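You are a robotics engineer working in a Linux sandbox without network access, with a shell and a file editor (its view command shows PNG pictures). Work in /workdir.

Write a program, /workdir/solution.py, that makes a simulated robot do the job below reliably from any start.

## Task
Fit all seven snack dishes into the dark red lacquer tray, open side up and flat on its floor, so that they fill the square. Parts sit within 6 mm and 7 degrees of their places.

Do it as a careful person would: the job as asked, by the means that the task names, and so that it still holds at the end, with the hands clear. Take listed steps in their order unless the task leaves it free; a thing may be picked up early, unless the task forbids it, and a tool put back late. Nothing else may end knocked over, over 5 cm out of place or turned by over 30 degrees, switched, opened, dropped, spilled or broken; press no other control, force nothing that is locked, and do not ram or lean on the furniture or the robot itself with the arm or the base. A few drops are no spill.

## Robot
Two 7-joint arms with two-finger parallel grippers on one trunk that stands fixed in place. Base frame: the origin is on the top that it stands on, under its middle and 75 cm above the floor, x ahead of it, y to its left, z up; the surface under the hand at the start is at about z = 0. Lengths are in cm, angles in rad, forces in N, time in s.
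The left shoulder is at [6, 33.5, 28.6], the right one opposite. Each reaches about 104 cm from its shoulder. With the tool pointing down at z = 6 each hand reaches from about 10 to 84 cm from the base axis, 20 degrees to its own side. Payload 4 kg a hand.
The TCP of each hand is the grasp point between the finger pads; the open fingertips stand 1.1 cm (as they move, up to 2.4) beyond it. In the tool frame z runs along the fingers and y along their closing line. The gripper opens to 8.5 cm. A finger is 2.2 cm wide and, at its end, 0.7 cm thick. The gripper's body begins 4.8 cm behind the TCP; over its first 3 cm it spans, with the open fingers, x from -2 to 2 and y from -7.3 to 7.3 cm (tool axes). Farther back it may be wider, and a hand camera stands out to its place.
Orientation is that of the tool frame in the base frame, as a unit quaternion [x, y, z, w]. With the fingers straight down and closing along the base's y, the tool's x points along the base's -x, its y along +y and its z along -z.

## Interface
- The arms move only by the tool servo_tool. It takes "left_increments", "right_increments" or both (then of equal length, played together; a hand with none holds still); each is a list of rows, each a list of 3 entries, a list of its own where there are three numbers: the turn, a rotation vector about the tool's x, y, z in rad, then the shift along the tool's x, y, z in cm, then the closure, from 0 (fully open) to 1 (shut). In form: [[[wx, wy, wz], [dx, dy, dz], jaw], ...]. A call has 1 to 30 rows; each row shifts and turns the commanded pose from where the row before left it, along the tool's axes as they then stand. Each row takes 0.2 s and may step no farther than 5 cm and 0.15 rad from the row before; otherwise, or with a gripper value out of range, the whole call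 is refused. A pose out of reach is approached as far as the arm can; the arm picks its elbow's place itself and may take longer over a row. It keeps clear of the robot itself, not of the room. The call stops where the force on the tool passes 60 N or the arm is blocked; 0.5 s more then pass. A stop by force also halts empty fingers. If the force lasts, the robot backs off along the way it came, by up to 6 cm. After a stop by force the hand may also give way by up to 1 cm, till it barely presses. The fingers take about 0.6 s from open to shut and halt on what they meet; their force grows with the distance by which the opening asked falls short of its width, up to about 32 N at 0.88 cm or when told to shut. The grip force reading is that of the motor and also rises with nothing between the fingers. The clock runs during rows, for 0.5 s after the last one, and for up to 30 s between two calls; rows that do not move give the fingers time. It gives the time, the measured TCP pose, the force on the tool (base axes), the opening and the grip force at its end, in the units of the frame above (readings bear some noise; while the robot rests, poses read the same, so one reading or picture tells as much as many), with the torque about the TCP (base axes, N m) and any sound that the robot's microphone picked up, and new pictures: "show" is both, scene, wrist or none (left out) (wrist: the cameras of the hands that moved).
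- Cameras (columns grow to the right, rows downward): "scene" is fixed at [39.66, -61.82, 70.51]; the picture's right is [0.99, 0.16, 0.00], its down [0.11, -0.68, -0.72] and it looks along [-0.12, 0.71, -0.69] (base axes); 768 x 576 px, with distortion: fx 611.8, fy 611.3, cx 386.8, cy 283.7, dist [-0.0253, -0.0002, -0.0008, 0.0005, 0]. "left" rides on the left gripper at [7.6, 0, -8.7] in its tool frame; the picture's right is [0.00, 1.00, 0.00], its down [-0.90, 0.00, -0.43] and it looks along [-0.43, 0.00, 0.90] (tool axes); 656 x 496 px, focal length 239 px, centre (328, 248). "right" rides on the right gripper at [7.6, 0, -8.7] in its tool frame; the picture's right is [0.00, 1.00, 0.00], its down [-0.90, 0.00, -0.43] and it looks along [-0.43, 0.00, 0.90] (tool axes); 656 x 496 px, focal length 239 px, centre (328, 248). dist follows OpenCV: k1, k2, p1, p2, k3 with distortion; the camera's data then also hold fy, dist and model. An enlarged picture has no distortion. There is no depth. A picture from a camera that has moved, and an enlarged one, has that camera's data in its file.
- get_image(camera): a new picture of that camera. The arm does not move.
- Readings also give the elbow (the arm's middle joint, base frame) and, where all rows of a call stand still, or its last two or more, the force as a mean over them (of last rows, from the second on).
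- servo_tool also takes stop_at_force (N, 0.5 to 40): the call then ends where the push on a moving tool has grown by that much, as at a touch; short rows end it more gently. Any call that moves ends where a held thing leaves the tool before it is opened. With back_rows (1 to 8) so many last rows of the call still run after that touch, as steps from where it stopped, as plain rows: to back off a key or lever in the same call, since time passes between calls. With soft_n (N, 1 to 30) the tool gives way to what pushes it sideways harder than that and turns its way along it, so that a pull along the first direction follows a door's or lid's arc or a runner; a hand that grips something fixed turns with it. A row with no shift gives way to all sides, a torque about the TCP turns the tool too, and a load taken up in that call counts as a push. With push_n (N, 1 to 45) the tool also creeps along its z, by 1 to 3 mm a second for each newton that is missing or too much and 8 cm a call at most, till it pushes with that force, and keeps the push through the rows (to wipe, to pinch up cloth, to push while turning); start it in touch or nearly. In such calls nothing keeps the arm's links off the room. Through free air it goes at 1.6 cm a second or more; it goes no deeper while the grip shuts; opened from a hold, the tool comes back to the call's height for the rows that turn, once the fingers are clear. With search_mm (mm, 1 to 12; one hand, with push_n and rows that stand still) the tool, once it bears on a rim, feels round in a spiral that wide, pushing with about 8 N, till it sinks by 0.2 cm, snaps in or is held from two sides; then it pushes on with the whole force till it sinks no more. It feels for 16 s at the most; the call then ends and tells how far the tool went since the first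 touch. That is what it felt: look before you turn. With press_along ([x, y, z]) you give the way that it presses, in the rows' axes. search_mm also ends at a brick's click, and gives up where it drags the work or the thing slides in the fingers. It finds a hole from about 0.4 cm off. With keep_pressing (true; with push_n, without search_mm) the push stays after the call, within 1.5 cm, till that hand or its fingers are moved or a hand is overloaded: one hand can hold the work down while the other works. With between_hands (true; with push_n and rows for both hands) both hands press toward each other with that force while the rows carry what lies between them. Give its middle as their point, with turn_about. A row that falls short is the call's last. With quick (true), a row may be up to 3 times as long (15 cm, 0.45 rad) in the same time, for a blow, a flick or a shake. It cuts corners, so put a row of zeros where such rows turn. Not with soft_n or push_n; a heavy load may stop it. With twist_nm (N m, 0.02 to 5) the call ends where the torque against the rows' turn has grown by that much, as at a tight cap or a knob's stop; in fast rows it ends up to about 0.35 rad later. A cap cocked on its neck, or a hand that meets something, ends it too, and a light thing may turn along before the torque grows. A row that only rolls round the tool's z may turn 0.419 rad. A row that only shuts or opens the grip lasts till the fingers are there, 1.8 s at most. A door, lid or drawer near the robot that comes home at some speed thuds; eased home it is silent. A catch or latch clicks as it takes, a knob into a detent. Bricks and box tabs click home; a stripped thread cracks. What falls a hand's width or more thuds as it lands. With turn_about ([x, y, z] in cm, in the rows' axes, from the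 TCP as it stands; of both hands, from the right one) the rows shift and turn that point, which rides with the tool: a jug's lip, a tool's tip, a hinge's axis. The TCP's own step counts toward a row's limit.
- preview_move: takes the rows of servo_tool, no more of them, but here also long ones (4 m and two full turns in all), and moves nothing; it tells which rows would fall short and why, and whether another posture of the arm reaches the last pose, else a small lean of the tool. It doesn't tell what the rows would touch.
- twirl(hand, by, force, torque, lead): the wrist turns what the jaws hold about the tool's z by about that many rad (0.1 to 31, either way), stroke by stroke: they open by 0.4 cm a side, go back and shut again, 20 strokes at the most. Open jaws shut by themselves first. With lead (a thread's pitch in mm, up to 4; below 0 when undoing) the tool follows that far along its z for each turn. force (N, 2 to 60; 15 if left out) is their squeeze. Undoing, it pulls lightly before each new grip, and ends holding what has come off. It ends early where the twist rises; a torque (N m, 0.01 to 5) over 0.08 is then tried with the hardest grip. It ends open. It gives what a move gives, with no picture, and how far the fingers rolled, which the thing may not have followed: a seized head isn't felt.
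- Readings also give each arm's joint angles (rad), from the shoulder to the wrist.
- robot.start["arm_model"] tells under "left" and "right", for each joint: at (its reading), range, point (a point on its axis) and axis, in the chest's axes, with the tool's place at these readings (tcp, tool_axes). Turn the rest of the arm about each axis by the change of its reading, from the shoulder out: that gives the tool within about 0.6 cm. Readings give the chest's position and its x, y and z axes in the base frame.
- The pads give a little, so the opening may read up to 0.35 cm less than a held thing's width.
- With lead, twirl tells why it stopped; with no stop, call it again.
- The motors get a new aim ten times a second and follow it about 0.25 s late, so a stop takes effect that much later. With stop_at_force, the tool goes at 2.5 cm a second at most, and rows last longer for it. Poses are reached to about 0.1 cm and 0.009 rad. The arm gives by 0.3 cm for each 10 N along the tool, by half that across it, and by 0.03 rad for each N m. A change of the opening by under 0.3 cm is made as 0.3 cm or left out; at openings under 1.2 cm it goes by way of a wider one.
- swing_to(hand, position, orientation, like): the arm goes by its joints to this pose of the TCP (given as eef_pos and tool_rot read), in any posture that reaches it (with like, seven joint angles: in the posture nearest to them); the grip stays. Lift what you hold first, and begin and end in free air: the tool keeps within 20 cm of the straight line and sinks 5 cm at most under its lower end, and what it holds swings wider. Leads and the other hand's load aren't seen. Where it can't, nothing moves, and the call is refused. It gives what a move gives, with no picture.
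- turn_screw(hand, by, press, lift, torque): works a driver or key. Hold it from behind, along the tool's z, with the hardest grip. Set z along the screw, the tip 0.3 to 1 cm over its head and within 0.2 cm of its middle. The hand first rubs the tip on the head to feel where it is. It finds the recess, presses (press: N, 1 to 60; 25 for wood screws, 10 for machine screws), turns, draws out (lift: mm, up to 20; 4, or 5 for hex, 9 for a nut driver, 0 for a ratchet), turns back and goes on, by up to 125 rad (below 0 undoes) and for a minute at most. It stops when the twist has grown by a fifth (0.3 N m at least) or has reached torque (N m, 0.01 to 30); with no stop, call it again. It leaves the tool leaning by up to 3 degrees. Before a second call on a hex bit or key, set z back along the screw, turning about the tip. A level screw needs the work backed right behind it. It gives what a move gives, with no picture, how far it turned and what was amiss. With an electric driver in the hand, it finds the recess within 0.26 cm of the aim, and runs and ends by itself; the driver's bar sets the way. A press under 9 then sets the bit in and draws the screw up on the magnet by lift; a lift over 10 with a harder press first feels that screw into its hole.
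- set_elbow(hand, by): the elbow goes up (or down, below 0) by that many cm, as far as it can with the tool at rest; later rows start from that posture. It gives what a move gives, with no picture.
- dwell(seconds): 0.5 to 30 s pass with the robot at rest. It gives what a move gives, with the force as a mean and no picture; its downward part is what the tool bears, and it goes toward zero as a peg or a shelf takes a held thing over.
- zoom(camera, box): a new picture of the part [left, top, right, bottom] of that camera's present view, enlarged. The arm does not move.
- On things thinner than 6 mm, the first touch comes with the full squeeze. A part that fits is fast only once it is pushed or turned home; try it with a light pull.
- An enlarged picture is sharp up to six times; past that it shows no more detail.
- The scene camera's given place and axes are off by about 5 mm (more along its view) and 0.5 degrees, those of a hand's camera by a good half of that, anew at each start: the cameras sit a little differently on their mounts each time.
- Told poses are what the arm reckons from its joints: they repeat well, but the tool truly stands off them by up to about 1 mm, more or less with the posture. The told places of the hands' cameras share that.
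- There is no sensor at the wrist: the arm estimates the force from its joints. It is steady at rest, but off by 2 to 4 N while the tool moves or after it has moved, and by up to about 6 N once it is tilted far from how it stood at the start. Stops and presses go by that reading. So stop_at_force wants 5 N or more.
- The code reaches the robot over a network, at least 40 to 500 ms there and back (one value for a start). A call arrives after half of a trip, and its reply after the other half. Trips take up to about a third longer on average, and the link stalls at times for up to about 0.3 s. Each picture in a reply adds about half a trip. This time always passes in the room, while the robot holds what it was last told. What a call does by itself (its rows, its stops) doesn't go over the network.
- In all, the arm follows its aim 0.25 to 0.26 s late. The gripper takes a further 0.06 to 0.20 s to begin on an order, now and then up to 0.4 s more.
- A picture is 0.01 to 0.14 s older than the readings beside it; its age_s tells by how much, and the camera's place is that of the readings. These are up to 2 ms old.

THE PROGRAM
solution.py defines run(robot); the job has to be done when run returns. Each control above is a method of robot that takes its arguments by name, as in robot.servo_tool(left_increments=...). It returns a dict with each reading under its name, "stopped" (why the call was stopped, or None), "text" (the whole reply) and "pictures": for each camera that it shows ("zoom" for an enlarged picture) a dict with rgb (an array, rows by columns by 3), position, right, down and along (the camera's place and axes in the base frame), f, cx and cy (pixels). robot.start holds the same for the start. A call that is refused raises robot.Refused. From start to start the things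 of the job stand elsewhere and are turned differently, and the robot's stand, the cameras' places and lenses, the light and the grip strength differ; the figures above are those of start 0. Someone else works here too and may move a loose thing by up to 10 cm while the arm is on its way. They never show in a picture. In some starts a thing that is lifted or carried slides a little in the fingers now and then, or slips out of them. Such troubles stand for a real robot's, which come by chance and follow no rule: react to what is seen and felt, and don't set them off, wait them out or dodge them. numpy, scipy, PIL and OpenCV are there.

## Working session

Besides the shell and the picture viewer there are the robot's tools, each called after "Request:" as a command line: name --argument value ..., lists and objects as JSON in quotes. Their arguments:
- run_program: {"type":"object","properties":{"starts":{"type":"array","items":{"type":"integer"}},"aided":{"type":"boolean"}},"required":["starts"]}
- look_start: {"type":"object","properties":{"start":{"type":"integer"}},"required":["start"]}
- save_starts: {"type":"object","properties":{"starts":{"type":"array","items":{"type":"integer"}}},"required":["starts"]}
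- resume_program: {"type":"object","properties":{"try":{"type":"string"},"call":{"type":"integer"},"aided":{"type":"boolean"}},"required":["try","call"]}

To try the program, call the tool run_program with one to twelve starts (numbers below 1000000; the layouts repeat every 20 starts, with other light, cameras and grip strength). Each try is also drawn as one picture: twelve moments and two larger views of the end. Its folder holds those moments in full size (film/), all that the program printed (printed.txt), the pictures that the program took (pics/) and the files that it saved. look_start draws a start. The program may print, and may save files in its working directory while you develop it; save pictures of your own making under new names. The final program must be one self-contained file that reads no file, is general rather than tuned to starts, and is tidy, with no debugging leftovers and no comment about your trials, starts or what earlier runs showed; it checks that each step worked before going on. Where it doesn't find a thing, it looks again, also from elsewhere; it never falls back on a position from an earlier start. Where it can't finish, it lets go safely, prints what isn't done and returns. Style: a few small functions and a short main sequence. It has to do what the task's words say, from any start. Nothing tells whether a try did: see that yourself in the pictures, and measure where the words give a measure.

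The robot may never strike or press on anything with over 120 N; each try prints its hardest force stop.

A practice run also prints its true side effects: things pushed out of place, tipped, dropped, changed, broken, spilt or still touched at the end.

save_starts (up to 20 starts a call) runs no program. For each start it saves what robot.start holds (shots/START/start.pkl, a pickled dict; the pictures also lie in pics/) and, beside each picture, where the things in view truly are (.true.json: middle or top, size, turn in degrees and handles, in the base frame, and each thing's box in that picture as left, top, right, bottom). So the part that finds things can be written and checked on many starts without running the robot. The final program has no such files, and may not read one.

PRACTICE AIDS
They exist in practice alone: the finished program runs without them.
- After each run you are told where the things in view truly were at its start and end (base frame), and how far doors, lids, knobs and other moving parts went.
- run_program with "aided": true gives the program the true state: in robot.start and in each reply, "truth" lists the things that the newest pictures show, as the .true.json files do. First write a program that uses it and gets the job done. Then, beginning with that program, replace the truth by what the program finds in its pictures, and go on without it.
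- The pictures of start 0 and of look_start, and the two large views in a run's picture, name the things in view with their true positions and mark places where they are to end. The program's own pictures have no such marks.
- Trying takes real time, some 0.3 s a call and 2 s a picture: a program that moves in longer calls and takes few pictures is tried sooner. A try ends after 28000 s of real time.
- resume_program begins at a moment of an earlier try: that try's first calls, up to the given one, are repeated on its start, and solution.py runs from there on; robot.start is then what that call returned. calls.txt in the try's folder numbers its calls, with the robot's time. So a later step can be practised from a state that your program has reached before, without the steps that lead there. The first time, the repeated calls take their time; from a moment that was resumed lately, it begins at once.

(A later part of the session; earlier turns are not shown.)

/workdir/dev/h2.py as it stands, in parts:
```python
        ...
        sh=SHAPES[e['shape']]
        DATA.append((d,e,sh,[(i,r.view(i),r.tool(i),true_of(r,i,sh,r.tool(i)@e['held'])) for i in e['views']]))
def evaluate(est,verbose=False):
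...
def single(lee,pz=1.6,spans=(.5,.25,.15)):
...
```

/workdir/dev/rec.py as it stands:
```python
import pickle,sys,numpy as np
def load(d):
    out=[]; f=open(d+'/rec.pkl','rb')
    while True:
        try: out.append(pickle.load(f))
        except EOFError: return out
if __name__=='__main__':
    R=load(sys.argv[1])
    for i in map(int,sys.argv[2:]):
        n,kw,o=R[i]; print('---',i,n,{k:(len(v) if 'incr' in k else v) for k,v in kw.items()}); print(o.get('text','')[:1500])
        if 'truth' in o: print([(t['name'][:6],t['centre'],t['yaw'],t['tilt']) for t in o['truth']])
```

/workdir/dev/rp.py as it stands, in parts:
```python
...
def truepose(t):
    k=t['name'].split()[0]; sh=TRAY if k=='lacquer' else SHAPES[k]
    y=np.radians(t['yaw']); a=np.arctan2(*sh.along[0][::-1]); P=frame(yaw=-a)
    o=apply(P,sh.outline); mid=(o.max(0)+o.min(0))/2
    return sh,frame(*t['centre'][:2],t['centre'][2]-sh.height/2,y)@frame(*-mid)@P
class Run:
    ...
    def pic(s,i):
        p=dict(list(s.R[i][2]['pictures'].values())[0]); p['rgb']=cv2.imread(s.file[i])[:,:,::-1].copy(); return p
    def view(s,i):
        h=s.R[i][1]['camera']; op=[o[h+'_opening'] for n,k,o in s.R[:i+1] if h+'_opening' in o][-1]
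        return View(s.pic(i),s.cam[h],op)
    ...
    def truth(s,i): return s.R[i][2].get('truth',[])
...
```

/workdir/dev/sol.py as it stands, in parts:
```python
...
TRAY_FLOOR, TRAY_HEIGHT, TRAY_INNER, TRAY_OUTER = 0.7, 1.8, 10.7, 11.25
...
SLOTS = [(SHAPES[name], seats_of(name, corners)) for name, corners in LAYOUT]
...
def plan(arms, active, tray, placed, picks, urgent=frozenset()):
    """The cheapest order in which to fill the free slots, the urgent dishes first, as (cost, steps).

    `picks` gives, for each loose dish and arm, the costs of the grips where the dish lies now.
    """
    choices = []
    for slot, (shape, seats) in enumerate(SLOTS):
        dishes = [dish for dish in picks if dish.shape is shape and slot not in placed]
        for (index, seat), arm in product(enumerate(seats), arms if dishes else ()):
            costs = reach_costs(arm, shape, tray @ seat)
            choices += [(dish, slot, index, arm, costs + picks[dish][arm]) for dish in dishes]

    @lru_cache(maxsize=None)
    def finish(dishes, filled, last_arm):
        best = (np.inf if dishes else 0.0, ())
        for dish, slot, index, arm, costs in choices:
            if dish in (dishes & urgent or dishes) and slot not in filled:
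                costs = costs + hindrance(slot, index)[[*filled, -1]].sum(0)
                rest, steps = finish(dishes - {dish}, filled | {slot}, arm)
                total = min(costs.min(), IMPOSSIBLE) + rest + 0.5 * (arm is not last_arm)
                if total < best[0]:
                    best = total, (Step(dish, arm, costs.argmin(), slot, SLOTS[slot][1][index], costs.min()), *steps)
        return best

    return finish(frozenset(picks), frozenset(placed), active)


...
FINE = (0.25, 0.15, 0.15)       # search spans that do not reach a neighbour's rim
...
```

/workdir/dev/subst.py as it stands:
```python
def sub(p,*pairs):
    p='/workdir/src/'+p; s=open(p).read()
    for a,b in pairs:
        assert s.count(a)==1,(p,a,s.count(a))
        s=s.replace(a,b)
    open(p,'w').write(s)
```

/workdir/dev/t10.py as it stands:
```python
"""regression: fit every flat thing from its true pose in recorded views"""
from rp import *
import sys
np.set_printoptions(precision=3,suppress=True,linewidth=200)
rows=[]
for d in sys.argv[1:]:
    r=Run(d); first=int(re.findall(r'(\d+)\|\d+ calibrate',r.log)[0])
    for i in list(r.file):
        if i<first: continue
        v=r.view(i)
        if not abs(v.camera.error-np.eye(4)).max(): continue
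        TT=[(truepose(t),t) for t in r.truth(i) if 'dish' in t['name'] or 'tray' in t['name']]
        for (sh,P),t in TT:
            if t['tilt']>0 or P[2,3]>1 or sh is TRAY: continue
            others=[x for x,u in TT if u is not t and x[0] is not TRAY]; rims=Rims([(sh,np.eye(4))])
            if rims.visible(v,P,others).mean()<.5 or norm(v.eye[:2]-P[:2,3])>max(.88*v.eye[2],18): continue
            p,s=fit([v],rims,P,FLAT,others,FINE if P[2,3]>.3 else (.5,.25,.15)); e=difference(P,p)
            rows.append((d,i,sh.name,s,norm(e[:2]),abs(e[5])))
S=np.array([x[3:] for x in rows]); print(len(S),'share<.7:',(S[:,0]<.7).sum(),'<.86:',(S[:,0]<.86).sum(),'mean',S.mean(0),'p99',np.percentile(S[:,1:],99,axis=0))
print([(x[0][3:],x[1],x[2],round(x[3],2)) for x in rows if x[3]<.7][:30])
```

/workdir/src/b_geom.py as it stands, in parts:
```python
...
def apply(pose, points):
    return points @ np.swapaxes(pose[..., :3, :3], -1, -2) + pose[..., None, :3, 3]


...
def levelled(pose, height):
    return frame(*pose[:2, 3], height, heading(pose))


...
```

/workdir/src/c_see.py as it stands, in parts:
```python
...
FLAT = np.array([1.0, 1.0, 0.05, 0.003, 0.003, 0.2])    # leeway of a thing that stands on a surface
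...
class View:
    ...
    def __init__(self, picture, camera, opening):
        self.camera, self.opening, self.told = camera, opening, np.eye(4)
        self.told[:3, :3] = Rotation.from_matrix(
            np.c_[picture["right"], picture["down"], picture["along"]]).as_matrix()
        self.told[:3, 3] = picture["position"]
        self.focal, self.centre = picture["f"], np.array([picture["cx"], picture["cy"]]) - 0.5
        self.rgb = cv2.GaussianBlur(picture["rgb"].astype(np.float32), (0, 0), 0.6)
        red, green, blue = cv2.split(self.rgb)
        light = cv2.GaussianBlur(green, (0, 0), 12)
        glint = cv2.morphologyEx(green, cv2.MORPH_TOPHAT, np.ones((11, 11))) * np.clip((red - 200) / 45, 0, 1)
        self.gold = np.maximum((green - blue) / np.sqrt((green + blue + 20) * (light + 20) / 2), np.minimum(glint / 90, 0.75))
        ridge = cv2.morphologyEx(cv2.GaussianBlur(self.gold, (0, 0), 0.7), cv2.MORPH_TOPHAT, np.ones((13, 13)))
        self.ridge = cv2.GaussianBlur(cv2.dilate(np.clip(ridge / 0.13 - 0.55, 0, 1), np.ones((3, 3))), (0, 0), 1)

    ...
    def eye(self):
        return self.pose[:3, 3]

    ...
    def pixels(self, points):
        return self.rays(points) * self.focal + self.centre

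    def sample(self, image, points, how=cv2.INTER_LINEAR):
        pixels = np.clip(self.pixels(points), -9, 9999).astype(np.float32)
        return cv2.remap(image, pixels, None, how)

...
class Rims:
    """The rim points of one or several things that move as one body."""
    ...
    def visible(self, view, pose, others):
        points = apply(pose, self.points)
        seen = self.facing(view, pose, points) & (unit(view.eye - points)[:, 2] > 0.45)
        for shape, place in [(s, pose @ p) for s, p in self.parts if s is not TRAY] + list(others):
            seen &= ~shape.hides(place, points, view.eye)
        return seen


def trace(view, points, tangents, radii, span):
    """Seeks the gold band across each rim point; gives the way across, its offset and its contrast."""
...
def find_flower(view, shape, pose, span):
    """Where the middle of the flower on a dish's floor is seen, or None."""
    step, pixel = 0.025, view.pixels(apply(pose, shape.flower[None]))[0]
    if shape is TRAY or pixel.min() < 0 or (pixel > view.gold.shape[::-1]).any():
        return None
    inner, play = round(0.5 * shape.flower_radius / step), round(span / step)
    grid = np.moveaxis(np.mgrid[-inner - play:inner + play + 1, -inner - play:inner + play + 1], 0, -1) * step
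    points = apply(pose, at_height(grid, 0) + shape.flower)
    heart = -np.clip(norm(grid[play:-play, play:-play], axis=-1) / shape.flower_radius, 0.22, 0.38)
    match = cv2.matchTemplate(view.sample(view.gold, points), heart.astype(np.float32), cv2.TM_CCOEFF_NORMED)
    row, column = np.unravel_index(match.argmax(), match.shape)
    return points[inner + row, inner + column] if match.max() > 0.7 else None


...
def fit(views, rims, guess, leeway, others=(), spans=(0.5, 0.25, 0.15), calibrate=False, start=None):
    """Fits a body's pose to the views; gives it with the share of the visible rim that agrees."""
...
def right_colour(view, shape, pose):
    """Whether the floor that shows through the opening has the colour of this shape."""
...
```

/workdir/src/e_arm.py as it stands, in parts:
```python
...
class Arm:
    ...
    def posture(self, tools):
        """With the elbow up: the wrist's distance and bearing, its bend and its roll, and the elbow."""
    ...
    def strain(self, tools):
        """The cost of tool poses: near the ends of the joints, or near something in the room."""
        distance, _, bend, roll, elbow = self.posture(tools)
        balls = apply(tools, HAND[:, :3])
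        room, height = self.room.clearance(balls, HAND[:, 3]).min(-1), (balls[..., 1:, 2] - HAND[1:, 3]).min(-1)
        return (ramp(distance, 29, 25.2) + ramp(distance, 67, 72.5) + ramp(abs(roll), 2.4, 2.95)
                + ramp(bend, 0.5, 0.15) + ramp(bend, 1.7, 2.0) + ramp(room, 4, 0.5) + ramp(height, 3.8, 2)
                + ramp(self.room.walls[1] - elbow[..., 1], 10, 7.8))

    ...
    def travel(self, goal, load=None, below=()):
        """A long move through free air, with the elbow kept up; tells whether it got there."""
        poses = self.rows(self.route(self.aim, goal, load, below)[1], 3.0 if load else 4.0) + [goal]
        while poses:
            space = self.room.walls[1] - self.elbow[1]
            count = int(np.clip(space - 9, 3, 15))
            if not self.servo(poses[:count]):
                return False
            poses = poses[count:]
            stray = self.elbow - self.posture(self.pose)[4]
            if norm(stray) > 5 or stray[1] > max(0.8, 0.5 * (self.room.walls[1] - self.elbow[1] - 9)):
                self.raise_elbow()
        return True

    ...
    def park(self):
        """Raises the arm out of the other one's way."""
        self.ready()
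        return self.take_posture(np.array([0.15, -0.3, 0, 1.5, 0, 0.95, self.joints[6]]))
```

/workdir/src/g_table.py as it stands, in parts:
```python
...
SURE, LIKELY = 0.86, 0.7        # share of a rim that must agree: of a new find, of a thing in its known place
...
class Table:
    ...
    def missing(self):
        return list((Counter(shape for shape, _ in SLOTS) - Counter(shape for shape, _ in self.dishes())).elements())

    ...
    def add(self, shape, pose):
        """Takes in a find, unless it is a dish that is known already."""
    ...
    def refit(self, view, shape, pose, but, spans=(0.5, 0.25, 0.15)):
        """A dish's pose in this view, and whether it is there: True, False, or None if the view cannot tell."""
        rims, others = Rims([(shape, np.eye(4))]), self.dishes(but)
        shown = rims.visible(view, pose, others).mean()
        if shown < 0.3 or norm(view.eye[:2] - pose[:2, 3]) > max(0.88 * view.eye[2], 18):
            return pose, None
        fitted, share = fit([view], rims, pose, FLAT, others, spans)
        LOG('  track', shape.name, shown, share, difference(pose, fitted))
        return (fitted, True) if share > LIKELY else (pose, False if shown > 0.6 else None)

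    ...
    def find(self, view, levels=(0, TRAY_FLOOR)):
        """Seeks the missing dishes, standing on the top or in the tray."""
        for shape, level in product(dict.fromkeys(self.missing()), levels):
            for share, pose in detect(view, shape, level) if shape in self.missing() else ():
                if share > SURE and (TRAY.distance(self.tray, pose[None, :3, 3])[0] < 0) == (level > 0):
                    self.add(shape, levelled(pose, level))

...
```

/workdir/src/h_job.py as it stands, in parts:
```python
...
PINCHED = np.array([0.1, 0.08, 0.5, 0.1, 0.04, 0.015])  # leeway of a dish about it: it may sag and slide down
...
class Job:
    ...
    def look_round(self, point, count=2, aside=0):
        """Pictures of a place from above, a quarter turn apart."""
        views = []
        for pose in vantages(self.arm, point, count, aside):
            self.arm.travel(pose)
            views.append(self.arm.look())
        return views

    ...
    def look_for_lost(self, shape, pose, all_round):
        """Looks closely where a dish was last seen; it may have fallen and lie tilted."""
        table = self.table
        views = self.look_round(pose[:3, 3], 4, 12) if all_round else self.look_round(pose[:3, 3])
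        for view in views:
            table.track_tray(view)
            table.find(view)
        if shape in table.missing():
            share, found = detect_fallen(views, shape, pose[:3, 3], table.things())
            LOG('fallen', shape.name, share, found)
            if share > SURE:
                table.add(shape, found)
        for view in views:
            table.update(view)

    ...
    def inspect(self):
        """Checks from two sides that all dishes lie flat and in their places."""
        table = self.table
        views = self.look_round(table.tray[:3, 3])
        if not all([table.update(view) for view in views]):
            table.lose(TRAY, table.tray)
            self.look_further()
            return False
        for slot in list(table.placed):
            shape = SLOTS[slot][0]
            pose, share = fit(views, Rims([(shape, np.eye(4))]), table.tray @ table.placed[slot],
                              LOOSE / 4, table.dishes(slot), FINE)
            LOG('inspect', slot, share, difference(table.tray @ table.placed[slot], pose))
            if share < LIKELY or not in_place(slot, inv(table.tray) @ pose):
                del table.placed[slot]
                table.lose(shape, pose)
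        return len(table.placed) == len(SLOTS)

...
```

```bash
cd /workdir/dev; python3 sm.py 012 2>&1 | grep -v DROP | cut -c1-110 | head -120
```

```text
== 012_start11 277 calls 275|412 n=7 maxerr 0.25cm 1.0deg z0.0 tilt0.0 Done: all seven dishes sit in the tray.
     26|43 lose medium [44.277  3.289  4.743]
     34|54 fallen medium 1.000 [[ 0.968  0.252 -0.004 44.04 ]
     102|157 lose slanted [42.887 10.463  4.702]
     110|166 fallen slanted 1.000 [[ 0.074 -0.997 -0.01  42.502]
     124|197 put aside [48. 15.  0.] -0.785
     129|205   held 0.583 [ 0.367  0.056  0.716 -0.063 -0.028  0.001] SLID
     130|209 lose slanted [48.012 15.024  0.924]
     151|238 lose slanted [40.262 11.21   4.653]
     158|246 fallen slanted 1.000 [[ 0.756 -0.412  0.508 40.973]
     184|298 STOPPED servo_tool stopped in row 15 (left hand): the arm was blocked (upper arm on something out
     242|370   held 1.000 [-0.029  0.065  0.353  0.001 -0.021 -0.003] SLID
== 012_start12 294 calls 292|465 n=7 maxerr 0.23cm 0.0deg z0.0 tilt0.0 Done: all seven dishes sit in the tray.
     29|52 put aside [51.  6.  0.] -2.356
     34|62   held 0.400 [ 0.006 -0.048  0.335  0.053 -0.012 -0.009] SLID
     35|64 lose medium [50.944  6.01   2.621]
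     77|127   held 0.467 [ 0.001 -0.002 -0.053 -0.023 -0.001  0.001] SLID
     78|128 put aside [48.  9.  0.] 2.356
     81|134 lose small [38.026 12.951  4.729]
     88|144 fallen small 0.811 [[ 0.588 -0.582  0.562 38.665]
     99|171 fallen small 0.829 [[ 0.563 -0.573  0.595 38.667]
     122|228 fallen small 0.963 [[ 0.596 -0.568  0.567 38.677]
     177|307 lose small [23.171  5.294  4.622]
     183|314 lose small [31.926 15.395  0.7  ]
     199|339 lose small [24.449  6.634  4.665]
== 012_start14 268 calls 266|382 n=7 maxerr 0.40cm 1.0deg z0.0 tilt0.0 Not done: 6 of 7 dishes sit in the tray
     59|94 lose medium [40.78  -7.472  4.7  ]
     66|104 fallen medium 0.992 [[ 0.269  0.87   0.413 41.161]
     150|216 put aside [ 24. -21.   0.] 2.356
     154|222   held 1.000 [-0.04   0.042  1.182  0.025  0.016 -0.001] SLID
     155|223 lose square [ 29.873 -11.263   3.471]
     162|233 fallen square 0.977 [[ -0.953   0.303   0.002  29.815]
     172|255 put aside [ 24. -21.   0.] -2.356
     175|258   held 1.000 [-0.007  0.023  1.162  0.031 -0.002  0.006] SLID
     176|262 lose square [ 24.114 -21.01    0.114]
     254|367 lose small [33.234 -1.919  0.7  ]
     262|377 lose square [29.639 -7.225  0.7  ]
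     266|382 fallen square 0.920 [[-0.997 -0.027 -0.071 29.767]
== 012_start15 422 calls 420|672 n=7 maxerr 0.34cm 1.0deg z0.0 tilt0.0 Done: all seven dishes sit in the tray.
     37|66   held 0.667 [-0.067 -0.039  0.08  -0.003  0.021  0.006] SLID
     40|73 lose small [28.835 -4.629  4.673]
     82|128   held 1.000 [-0.097 -0.084  0.731  0.021 -0.009  0.009] SLID
     117|186 lose slanted [41.957  7.835  4.647]
     125|197 fallen slanted 0.955 [[ 0.189  0.836  0.515 41.826]
     138|229 lose slanted [41.86   7.65   5.068]
     144|238 fallen slanted 0.992 [[ 0.146  0.788  0.598 41.371]
     155|262 lose slanted [41.382  7.785  4.784]
     161|271 fallen slanted 0.983 [[ 0.177  0.779  0.601 41.34 ]
     173|296 lose slanted [41.337  8.062  5.438]
     180|305 lose slanted [42.97   8.283  0.   ]
     194|326 put aside [54. 12.  0.] 0.000
     199|334   held 0.641 [ 0.126 -0.062 -0.487  0.095  0.024  0.017] SLID
     200|338 lose large [54.098 11.785  1.487]
     209|350 lose slanted [42.97   8.283  0.   ]
     222|373 fallen slanted 0.973 [[-0.138 -0.933  0.333 43.092]
     262|451   held 0.667 [-0.092 -0.051 -0.025  0.035  0.03   0.006] SLID
     266|454   held 0.667 [-0.078 -0.043 -0.024  0.029  0.031  0.005] SLID
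     274|460 put aside [12. -6.  0.] 0.785
     280|473 lose small [11.831 -5.991 -0.157]
     315|528 take out 3 [ 9.118 -4.977  0.7  ]
     321|536 STOPPED servo_tool stopped in row 5 (left hand): the held thing left the tool; the commanded pose
     322|537 lose small [11.929 -6.003  4.757]
     339|556   held 0.826 [ 0.038 -0.096  0.195 -0.038 -0.042  0.016] SLID
```

```bash
cd /workdir/dev; cat > lg.sh <<'E'
#!/bin/bash
# lg.sh RUN from to [exclude]
awk -F'|' -v a=$2 -v b=$3 '$1+0>=a && $1+0<=b' /workdir/runs/$1/log.txt | grep -vE "${4:-  tray|  track|plan|raise}" | sed 's/  */ /g' | cut -c1-${5:-120}
E
chmod +x lg.sh; ./lg.sh 012_start11 181 186; python3 - <<'E'
from rp import *
R=load('/workdir/runs/012_start11')
for j in (182,183,184):
    oo=R[j][2]
    if 'left_elbow' in oo: print(j,R[j][0],len(R[j][1].get('left_increments',[])),oo['left_eef_pos'],oo['left_elbow'],oo['left_joint angles'])
E
echo; ./lg.sh 012_start14 254 266 'plan|raise|tray|1\.000 \['; echo; ./lg.sh 012_start15 125 180
```

```text
183|293 transfer large 1 left 100 1.583 False
184|298 STOPPED servo_tool stopped in row 15 (left hand): the arm was blocked (upper arm on something outside); the comm
184|298 transfer small 4 left 40 0.705 False
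182 servo_tool 6 [30.59, 1.93, 10.95] [16.1, 15.61, 65.5] [1.072, 0.496, 0.19, 1.936, -0.061, 0.749, -0.878]
184 servo_tool 15 [39.65, 29.55, 9.98] [24.11, 36.3, 66.4] [-0.148, 0.457, -0.332, 2.103, 0.239, 0.663, 1.384]

254|367 track medium 1.000 0.949 [ 0.006 0.01 -0.036 -0.001 0. 0.003]
254|367 track small 1.000 0.902 [ 0.003 0.033 -0.023 -0. -0. -0.02 ]
254|367 track small 1.000 0.927 [-0.02 0.046 -0.01 -0. -0. 0.015]
254|367 track slanted 1.000 0.983 [-0.017 -0.002 0.008 -0. 0. 0.013]
254|367 track large 1.000 0.987 [-0.005 -0.036 0.093 0. 0. 0.001]
254|367 track medium 0.706 0.886 [-0.076 -0.088 0.012 0.001 -0.001 -0.013]
254|367 track large 1.000 0.929 [ 0.027 0.067 -0.06 -0.001 -0.001 0.005]
254|367 track square 1.000 0.727 [-0.005 -0.02 0.012 -0. 0. 0.011]
254|367 track small 1.000 0.683 [-0.004 0.1 0.014 -0. 0. -0.001]
254|367 lose small [33.234 -1.919 0.7 ]
254|367 track slanted 0.712 0.689 [ 0.022 -0.058 0.003 0. 0. -0.008]
254|367 inspect 0 0.993 [ 0.018 0.003 0.171 0.007 -0.007 -0. ]
254|367 inspect 2 0.981 [ 0.144 0.143 -0.226 0.002 -0.035 0.002]
254|367 inspect 3 0.951 [ 0.008 0.057 -0.135 0. 0.004 -0.005]
254|367 inspect 1 0.976 [ 0.105 -0.072 0.052 0.004 -0.038 -0.004]
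254|367 inspect 5 0.898 [-0.077 0.031 0.206 0.008 0.041 -0.006]
254|367 inspect 6 0.848 [-0.006 -0.085 0.061 -0.014 0.012 0.006]
258|372 found small [33.199 -1.963 0.7 ] -1.599 1.000
258|372 track medium 0.961 0.797 [-0.024 0.016 0.014 0. -0.001 0.017]
258|372 track square 1.000 0.909 [-0.041 0.018 0.031 -0. -0. -0.017]
258|372 track small 1.000 0.976 [-0.001 0. -0.005 -0. 0. 0.002]
258|372 track medium 1.000 0.922 [ 0.013 0.042 0.006 0. 0. -0.001]
258|372 track small 1.000 0.805 [ 0.052 -0.018 -0.022 -0. 0. -0.01 ]
258|372 track large 0.714 0.961 [-0.01 -0.103 0.02 -0. 0. -0.001]
258|372 track square 1.000 0.750 [ 0.001 0.043 0.005 0. -0. 0.001]
258|372 track slanted 0.923 0.929 [ 0.013 -0.001 0.025 0. -0. -0.023]
258|372 track small 1.000 0.902 [-0.004 0.018 -0.002 -0. 0. 0.005]
262|377 track medium 1.000 0.902 [ 0.052 0.021 -0.043 -0.001 0. -0.003]
262|377 track small 1.000 0.951 [-0.048 0.02 -0.025 -0. -0. 0.002]
262|377 track large 0.829 0.983 [ 0.01 0.007 0.003 -0. -0. -0.002]
262|377 track square 1.000 0.955 [ 0.052 -0.033 0.036 -0. 0. 0.013]
262|377 track slanted 1.000 0.950 [-0.013 -0. 0.002 -0. 0. 0.017]
262|377 track small 1.000 0.878 [-0.006 0.004 -0.012 -0. -0. -0.006]
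262|377 track medium 0.706 0.978 [-0.028 -0.123 0.021 0.001 -0.001 -0.007]
262|377 track large 1.000 0.929 [ 0.027 0.082 -0.033 -0. -0. 0.007]
262|377 track square 1.000 0.682 [-0.013 0.003 0.027 0. 0. 0.001]
262|377 lose square [29.639 -7.225 0.7 ]
262|377 track slanted 0.712 0.711 [-0.003 -0.03 0. -0. 0. -0.005]
262|377 track small 1.000 0.707 [-0.008 0.094 0.013 -0. 0. -0. ]
262|377 inspect 2 0.948 [ 0.118 0.199 -0.228 0.013 -0.028 -0.002]
262|377 inspect 3 0.976 [ 0.03 0.034 -0.141 -0.007 -0.01 -0.008]
262|377 inspect 1 0.953 [ 0.081 -0.052 0.072 0.007 -0.032 -0.004]
262|377 inspect 6 0.838 [-0.029 -0.01 0.005 -0.007 0.019 0.013]
262|377 inspect 4 0.854 [ 0.02 -0.172 0.11 -0.034 -0.004 -0. ]
266|382 fallen square 0.920 [[-0.997 -0.027 -0.071 29.767]
266|382 found square [29.767 -7.165 1.005] 3.115 0.997
266|382 track square 1.000 0.932 [-0.003 -0.014 0.01 0. 0. -0.003]
266|382 track medium 0.412 0.933 [ 0.115 0.086 0.001 0. -0. 0.003]
266|382 track large 1.000 0.986 [-0.034 -0.017 -0.016 0. -0. -0.002]
266|382 track slanted 0.769 0.729 [-0.051 0.065 0.006 0. -0. 0.003]
266|382 track small 0.697 0.854 [-0.059 -0.011 0.019 -0. -0. 0.005]
266|382 track square 1.000 0.909 [ 0.006 0.025 -0.006 0. -0. 0.004]
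266|382 track large 0.771 0.981 [0.018 0.001 0.02 0.001 0.001 0.001]
266|382 track medium 1.000 0.882 [-0.104 -0.003 0.023 0. 0. 0.01 ]
266|382 track small 1.000 0.756 [-0.017 -0.008 -0.02 0. 0. 0.002]
266|382 track slanted 0.923 0.877 [ 0.063 0.005 0.007 -0. 0. 0.001]

125|197 fallen slanted 0.955 [[ 0.189 0.836 0.515 41.826]
125|197 found slanted [41.826 7.746 1.291] -1.390 0.850
125|197 transfer slanted 6 left 0 0.921 False
135|224 gripped 0.350 [ 0.062 -0.042 -0.01 0.005 -0.003 -0.002]
135|224 DROP injected after row 7 7
138|229 lose slanted [41.86 7.65 5.068]
144|238 fallen slanted 0.992 [[ 0.146 0.788 0.598 41.371]
144|238 found slanted [41.371 7.848 1.352] -1.428 0.796
144|238 transfer slanted 6 left 0 1.938 False
152|258 gripped 0.350 [ 0.065 -0.023 0.035 -0.004 -0.002 0.001]
152|258 DROP injected after row 5 5
155|262 lose slanted [41.382 7.785 4.784]
161|271 fallen slanted 0.983 [[ 0.177 0.779 0.601 41.34 ]
161|271 found slanted [41.34 7.971 1.364] -1.399 0.791
161|271 transfer slanted 6 left 5 2.047 False
170|291 gripped 0.350 [ 0.01 0.001 -0.073 -0.002 0.004 0. ]
170|291 DROP injected after row 5 5
173|296 lose slanted [41.337 8.062 5.438]
180|305 found slanted [42.97 8.283 0. ] 1.794 1.000
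180|305 lose slanted [42.97 8.283 0. ]
180|305 found slanted [42.97 8.283 0. ] 1.794 1.000
180|305 transfer large 1 left 55 1.477 False
```

```bash
cd /workdir/dev; python3 - <<'E' && echo ok
from rp import *
r=Run('012_start14'); i=254; v=r.view(i)
TT=[truepose(t) for t in r.truth(i) if 'dish' in t['name']]
S=4; im=cv2.resize(r.pic(i)['rgb'][:,:,::-1],None,fx=S,fy=S,interpolation=cv2.INTER_CUBIC); g=cv2.cvtColor(cv2.resize(np.clip(v.gold*220+30,0,255).astype(np.uint8),None,fx=S,fy=S,interpolation=cv2.INTER_CUBIC),cv2.COLOR_GRAY2BGR)
U=[]
for sh,P in TT:
    rims=Rims([(sh,np.eye(4))]); P,s=fit([v],rims,P,FLAT,[],FINE); pts=apply(P,rims.points); vis=rims.visible(v,P,[])
    a,o,c=trace(v,pts,rims.tangents@P[:3,:3].T,rims.radii,.15)
    for u,oo,cc,ok in zip((v.pixels(pts+a*o[:,None])+.5)*S,o,c,vis):
        if ok: cv2.circle(g,tuple(u.astype(int)),2,(0,0,255) if cc<.6 else (255,0,0) if abs(oo)>.1 else (0,200,0),-1); U.append(u)
    print(sh.name,round(s,2),(c[vis]<.6).sum(),(abs(o[vis])>.1).sum(),vis.sum())
U=np.array(U); (x0,y0),(x1,y1)=np.maximum(U.min(0).astype(int)-10,0),U.max(0).astype(int)+10
m=np.hstack([im[y0:y1,x0:x1],g[y0:y1,x0:x1]]); f=min(1,1400/m.shape[1]); cv2.imwrite('m.png',cv2.resize(m,None,fx=f,fy=f,interpolation=cv2.INTER_AREA))
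E
```

```text
large 0.99 0 1 70
large 0.94 0 4 70
small 1.0 0 0 33
square 0.68 5 8 44
small 0.66 6 4 33
slanted 0.69 8 13 37
medium 0.89 1 0 36
ok
```

View /workdir/dev/m.png

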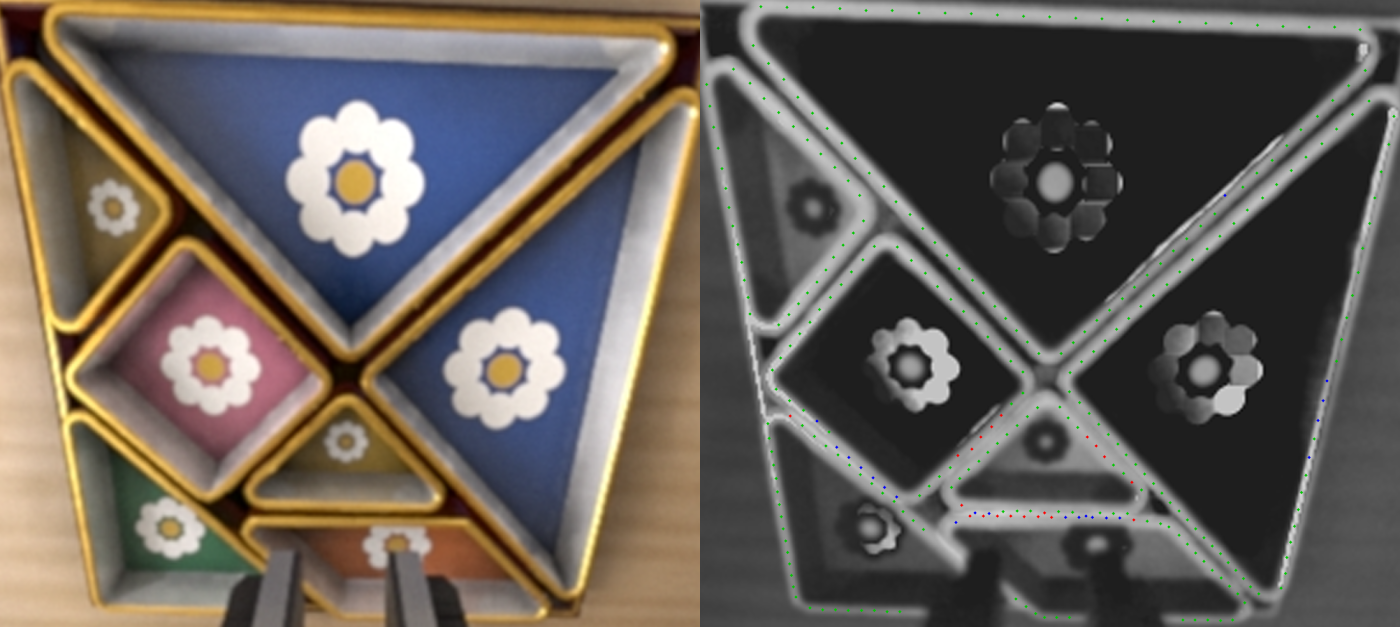

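```bash
cd /workdir/dev; python3 - <<'E'
from subst import sub
sub('c_see.py',
('''        glint = cv2.morphologyEx(green, cv2.MORPH_TOPHAT, np.ones((11, 11))) * np.clip((red - 200) / 45, 0, 1)
        self.gold = np.maximum((green - blue) / np.sqrt((green + blue + 20) * (light + 20) / 2), np.minimum(glint / 90, 0.75))
''','''        self.yellow = (green - blue) / np.sqrt((green + blue + 20) * (light + 20) / 2)
        glare = np.clip((cv2.dilate(red, np.ones((3, 3))) - 243) / 9, 0, 1)
        glint = glare * np.minimum(cv2.morphologyEx(green, cv2.MORPH_TOPHAT, np.ones((11, 11))) / 90, 0.75)
        self.gold = np.maximum(self.yellow, glint)
'''),
('''view.sample(view.gold, points), heart''','''view.sample(view.yellow, points), heart'''))
sub('g_table.py',
('''False if shown > 0.6 else None''','''False if shown > 0.6 and share < 0.5 else None'''),
('''        for shape, level in product(dict.fromkeys(self.missing()), levels):
''','''        for slot, (shape, seats) in enumerate(SLOTS):
            if TRAY_FLOOR in levels and slot not in self.placed and any(shape is lost for lost, _ in self.lost):
                pose, there = self.refit(view, shape, self.tray @ seats[0], None, FINE)
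                if there and right_colour(view, shape, pose):
                    self.add(shape, levelled(pose, TRAY_FLOOR))
        for shape, level in product(dict.fromkeys(self.missing()), levels):
'''))
sub('e_arm.py',
('''elbow[..., 1], 10, 7.8))''','''elbow[..., 1], 10.3, 8.4))'''),
('''            space = self.room.walls[1] - self.elbow[1]
            count = int(np.clip(space - 9, 3, 15))
''','''            elbows = self.posture(np.array([self.pose] + poses[:15]))[4][:, 1]
            elbows += max(self.elbow[1] - elbows[0], 0) + 0.5 * np.arange(len(elbows))     # the elbow drifts
            count = max(np.cumprod(elbows[1:] < self.room.walls[1] - 9.5).sum(), 2)
'''),
('''            if norm(stray) > 5 or stray[1] > max(0.8, 0.5 * (self.room.walls[1] - self.elbow[1] - 9)):''',
'''            if norm(stray) > 5 or stray[1] > max(0.6, 0.5 * (self.room.walls[1] - self.elbow[1] - 10)):'''),
('''[0.15, -0.3, 0, 1.5, 0, 0.95,''','''[0.12, -0.25, 0, 1.45, 0, 0.95,'''))
sub('h_job.py',
('''            if share > SURE:
                table.add(shape, found)''','''            if share > 0.78:
                table.add(shape, found)'''),
('''        views = self.look_round(table.tray[:3, 3])
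        if not all(''','''        views = self.look_round(table.tray[:3, 3], 2, 9)
        if not all('''),
('''            if share < LIKELY or not in_place''','''            if share < 0.6 or not in_place'''))
E
./build.sh; python3 hand.py 012_start11 012_start12 012_start14 012_start15 >/dev/null; sed -i "s/^for d in \[.*/for d in os.environ.get('RUNS','008_start0 008_start2 008_start4 008_start17').split():/; s/for i in e\['views'\]\]))/for i in e['views'] if 0.2<r.view(i).opening<.6 and true_of(r,i,sh,r.tool(i)@e['held'])]))/" h2.py; cat > h3.py <<'E'
from h2 import *
for lee in (PINCHED,[.1,.08,.5,.05,.03,.015],[.1,.05,.5,.03,.02,.015]): evaluate(single(lee,1.5))
evaluate(single(PINCHED,1.5),1)
E
RUNS="012_start11 012_start12 012_start14 012_start15" python3 h3.py | sed 's/  */ /g'; python3 t10.py 009_start3 012_start14
```

```text
rms [ 1.13 2.76 0.85 10.52] max [ 7.52 17.98 7.47 49.82] share 0.867 0.01
rms [ 1.14 2.77 0.84 10.91] max [ 7.57 18.07 7.41 49.64] share 0.864 0.01
rms [ 1.14 2.76 0.84 11.07] max [ 7.62 18.09 7.12 49.59] share 0.859 0.01
012_start11 63 small [0.01 0.05 0.12 2.57] 1.0 [-0.03 0.02 0.18 -0.04 0.03 0.01]
012_start11 120 slanted [ -0.37 -0.05 0.26 -19.76] 0.59 [-0.08 0.07 0.09 -0.01 -0.01 -0. ]
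012_start11 129 medium [-3.6 -7.47 0.56 0.06] 0.03 [ 0. 0. 0.07 0.01 0. -0. ]
012_start11 168 large [ 0.23 3.72 -3.65 1.13] 0.05 [ 0.01 -0.01 0.06 -0.02 0. 0. ]
012_start11 175 large [ 5.89 17.67 3.16 49.82] 0.06 [-0.01 0.01 -0.01 0.01 -0.01 0. ]
012_start11 177 large [ 5.87 17.69 3.97 49.14] 0.06 [-0.01 0.01 -0.03 0.01 -0. -0. ]
012_start11 180 large [ 5.94 17.98 7.47 48.8 ] 0.01 [-0. 0. -0.03 0.01 0. -0. ]
012_start11 198 small [0.04 0.07 0.05 0.53] 0.8 [-0. -0. 0.02 0.01 -0.01 0. ]
012_start12 34 small [ 2.08 -8.69 -0.59 0.88] 0.07 [ 0. -0. 0.01 0.01 0. -0. ]
012_start12 74 small [-0.1 0.03 0.1 1.09] 0.73 [ 0. 0. 0.09 0.02 -0.01 -0. ]
012_start12 77 small [-0.16 0.03 0.03 0.57] 0.47 [-0. 0. -0.02 -0.02 0. 0. ]
012_start12 131 small [ 0.91 -0.03 0.78 -33.96] 0.13 [ 0.11 -0. 1.32 -0.05 -0.06 0. ]
012_start12 134 small [ 0.91 -0.03 0.98 31.59] 0.37 [ 0.19 0. 1.63 0.06 -0.09 -0. ]
012_start12 136 small [ 0.96 0. 1.13 29.99] 0.42 [ 0.17 0.01 1.67 0.03 -0.08 0. ]
012_start12 138 small [ 0.98 0.07 1.26 33.87] 0.47 [ 0.18 0.05 1.77 -0.04 -0.08 0.01]
012_start12 141 small [ 0.87 0.03 1.33 34.23] 0.47 [ 0.16 0.04 1.75 -0.07 -0.07 0.01]
012_start12 174 small [-0.17 -0.15 0.35 0.49] 1.0 [-0.01 0.02 0.3 0.01 -0. -0. ]
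012_start12 196 small [-0.03 -0.06 -0.04 3.48] 0.73 [ 0.06 -0.01 -0.04 -0.03 -0.06 -0.01]
012_start12 215 small [0.02 0.13 0.15 0.17] 0.8 [-0.01 -0.01 0.11 0. 0. 0. ]
012_start12 219 small [0. 0.1 0.11 0.55] 0.8 [-0.01 -0.01 0.07 0.01 0. 0. ]
012_start14 87 medium [ 0.56 0.22 0.15 -18.32] 0.78 [-0.13 -0.01 0.08 0.11 0.03 -0.02]
012_start14 90 medium [ 0.6 0.22 0.13 16.23] 0.78 [-0.1 -0.01 0.06 0.1 0.02 -0.02]
012_start14 92 medium [ 0.55 0.27 0.08 17.51] 0.74 [-0.1 -0.01 0.07 0.1 0.02 -0.02]
012_start14 95 medium [ 0.58 0.16 0.11 17.77] 0.74 [-0.09 -0.03 0.05 0.1 0.01 -0.02]
012_start14 109 small [ 0. -0.01 0.04 3.5 ] 0.75 [ 0.13 0.06 0.15 -0.03 -0.07 0.02]
012_start14 111 small [-0.03 0.06 0.08 -3.59] 0.75 [ 0.13 0.07 0.17 -0.03 -0.07 0.02]
012_start14 114 small [ 0.01 -0. -0. -2.05] 0.83 [ 0.09 0.07 0.03 -0.01 -0.04 -0. ]
012_start14 154 medium [-0.07 0.01 0.02 1.14] 0.85 [ 0.04 0.03 -0.07 -0. -0.02 -0. ]
012_start15 37 small [-0.05 0.08 0.1 1.24] 0.67 [-0.07 -0.04 0.1 -0. 0.02 0.01]
012_start15 61 small [ 0.03 -0.02 -0.05 0.11] 0.83 [ 0.06 -0.02 -0.02 0. -0.04 -0. ]
012_start15 63 small [ 0.11 -0.06 0.55 1.83] 0.73 [ 0.07 -0.03 0.42 -0.07 -0.01 0.01]
012_start15 199 slanted [ -7.52 -4.42 0.82 -17.39] 0.07 [ 0.06 0.02 0.7 0.05 0.04 -0.01]
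012_start15 236 slanted [ 0.41 0.23 0.38 -19.3 ] 0.95 [-0.04 -0.06 0.4 0.03 0.02 0. ]
012_start15 240 slanted [ 0.47 0.34 0.45 17.61] 0.95 [ 0.03 -0.05 0.5 0.02 -0.01 -0. ]
012_start15 242 slanted [ 0.48 0.3 0.4 18.62] 0.95 [ 0.04 -0.06 0.52 0.02 -0.01 -0. ]
012_start15 245 slanted [ 0.53 0.29 0.42 19.23] 0.95 [ 0.02 -0.07 0.51 0.02 -0.01 -0. ]
012_start15 262 small [-0.18 -0.06 0.03 -1.54] 0.67 [-0.1 -0.05 -0.01 0.03 0.03 0.01]
012_start15 264 small [-0.12 0.07 0.06 1.34] 0.73 [ 0.01 0. 0.09 -0.01 -0.01 0. ]
012_start15 266 small [-0.2 -0.05 -0.06 2.63] 0.67 [-0.08 -0.04 -0.03 0.03 0.03 0.01]
012_start15 268 small [-0.08 0.02 0.07 1.45] 0.73 [ 0.02 0. 0.09 -0.01 -0.01 -0. ]
012_start15 270 small [-0.15 -0.04 -0.05 3.49] 0.73 [-0.08 -0.04 -0.08 0.04 0.04 0. ]
012_start15 272 small [-0.21 -0.04 0.05 -0.89] 0.73 [-0.09 -0.06 0.08 0.01 0.03 0.01]
012_start15 279 small [0. 0.1 0.02 0.16] 0.8 [ 0.01 0. 0.01 0.02 -0.01 -0. ]
012_start15 333 small [-0.01 -0.01 0.05 3.18] 0.78 [ 0.03 -0.09 0.15 -0.03 -0.04 0.02]
012_start15 335 small [ 0. -0. 0.04 -3.73] 0.78 [ 0.04 -0.09 0.15 -0.03 -0.05 0.02]
012_start15 337 small [ 0.13 0.1 -0.16 1.31] 0.78 [ 0.07 0.01 -0.14 0.06 -0.04 -0.01]
012_start15 339 small [-0. 0.03 0.05 1.57] 0.78 [ 0.04 -0.09 0.14 -0.03 -0.04 0.02]
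012_start15 341 small [-0. 0.09 -0.02 -3.53] 0.7 [ 0.04 -0.07 0.14 -0.03 -0.04 0.01]
012_start15 344 small [ 0. 0.03 -0.02 -2.05] 0.83 [ 0.04 -0.09 0.1 -0.04 -0.03 0.01]
012_start15 365 small [-0.13 -0.07 0.13 -2.87] 0.91 [ 0.05 0.02 0.21 0.03 -0.03 -0.01]
rms [ 1.13 2.76 0.85 10.52] max [ 7.52 17.98 7.47 49.82] share 0.867 0.01
324 share<.7: 5 <.86: 30 mean [0.964 0.099 0.006] p99 [0.24  0.023]
[('_start14', 82, 'small', np.float64(0.0)), ('_start14', 254, 'small', np.float64(0.68)), ('_start14', 254, 'slanted', np.float64(0.69)), ('_start14', 262, 'small', np.float64(0.68)), ('_start14', 264, 'square', np.float64(0.69))]
```

```bash
cd /workdir; ls; ls dev src; cat dev/use.sh dev/build.sh; wc -l src/*.py
```

```text
dev
pics
runs
shots
solution.py
src
start0
dev:
bias.py
build.sh
devtail.py
eps_007_start0.pkl
eps_008_start0.pkl
eps_008_start17.pkl
eps_008_start2.pkl
eps_008_start4.pkl
eps_012_start11.pkl
eps_012_start12.pkl
eps_012_start14.pkl
eps_012_start15.pkl
f1.py
final.py
flowers.pkl
geo.py
geo0.pkl
geo1.pkl
geo13.pkl
geo29.pkl
geo5.pkl
geo8.pkl
grid.py
h2.py
h3.py
hand.py
lg.sh
lib.py
m.png
m0.png
m1.png
m2.png
m3.png
m4.png
mont.py
mont2.py
rec.py
rp.py
show.py
sm.py
sol.py
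subst.py
t1.py
t10.py
t11.py
t2.py
t3.py
t4.py
t5.py
t6.py
t7.py
t8.py
t9.py
u1.py
u2.py
u3.py
u4.py
u5.py
use.sh

src:
a_head.py
b_geom.py
c_see.py
d_room.py
e_arm.py
f_plan.py
g_table.py
h_job.py
#!/bin/bash
# use.sh [drop probability]: dev build as solution.py
cd /workdir/dev; ./build.sh; sed "s/^DROP = 0.0/DROP = ${1:-0.0}/" sol.py > ../solution.py; python3 -c "import sol"
#!/bin/bash
# dev/sol.py: with logging; dev/final.py: without
cd /workdir/src; cat [a-z]_*.py ../dev/devtail.py > ../dev/sol.py; cat [a-z]_*.py | grep -v 'LOG(' > ../dev/final.py
   31 src/a_head.py
  116 src/b_geom.py
  263 src/c_see.py
   49 src/d_room.py
  188 src/e_arm.py
  140 src/f_plan.py
  145 src/g_table.py
  359 src/h_job.py
 1291 total
```

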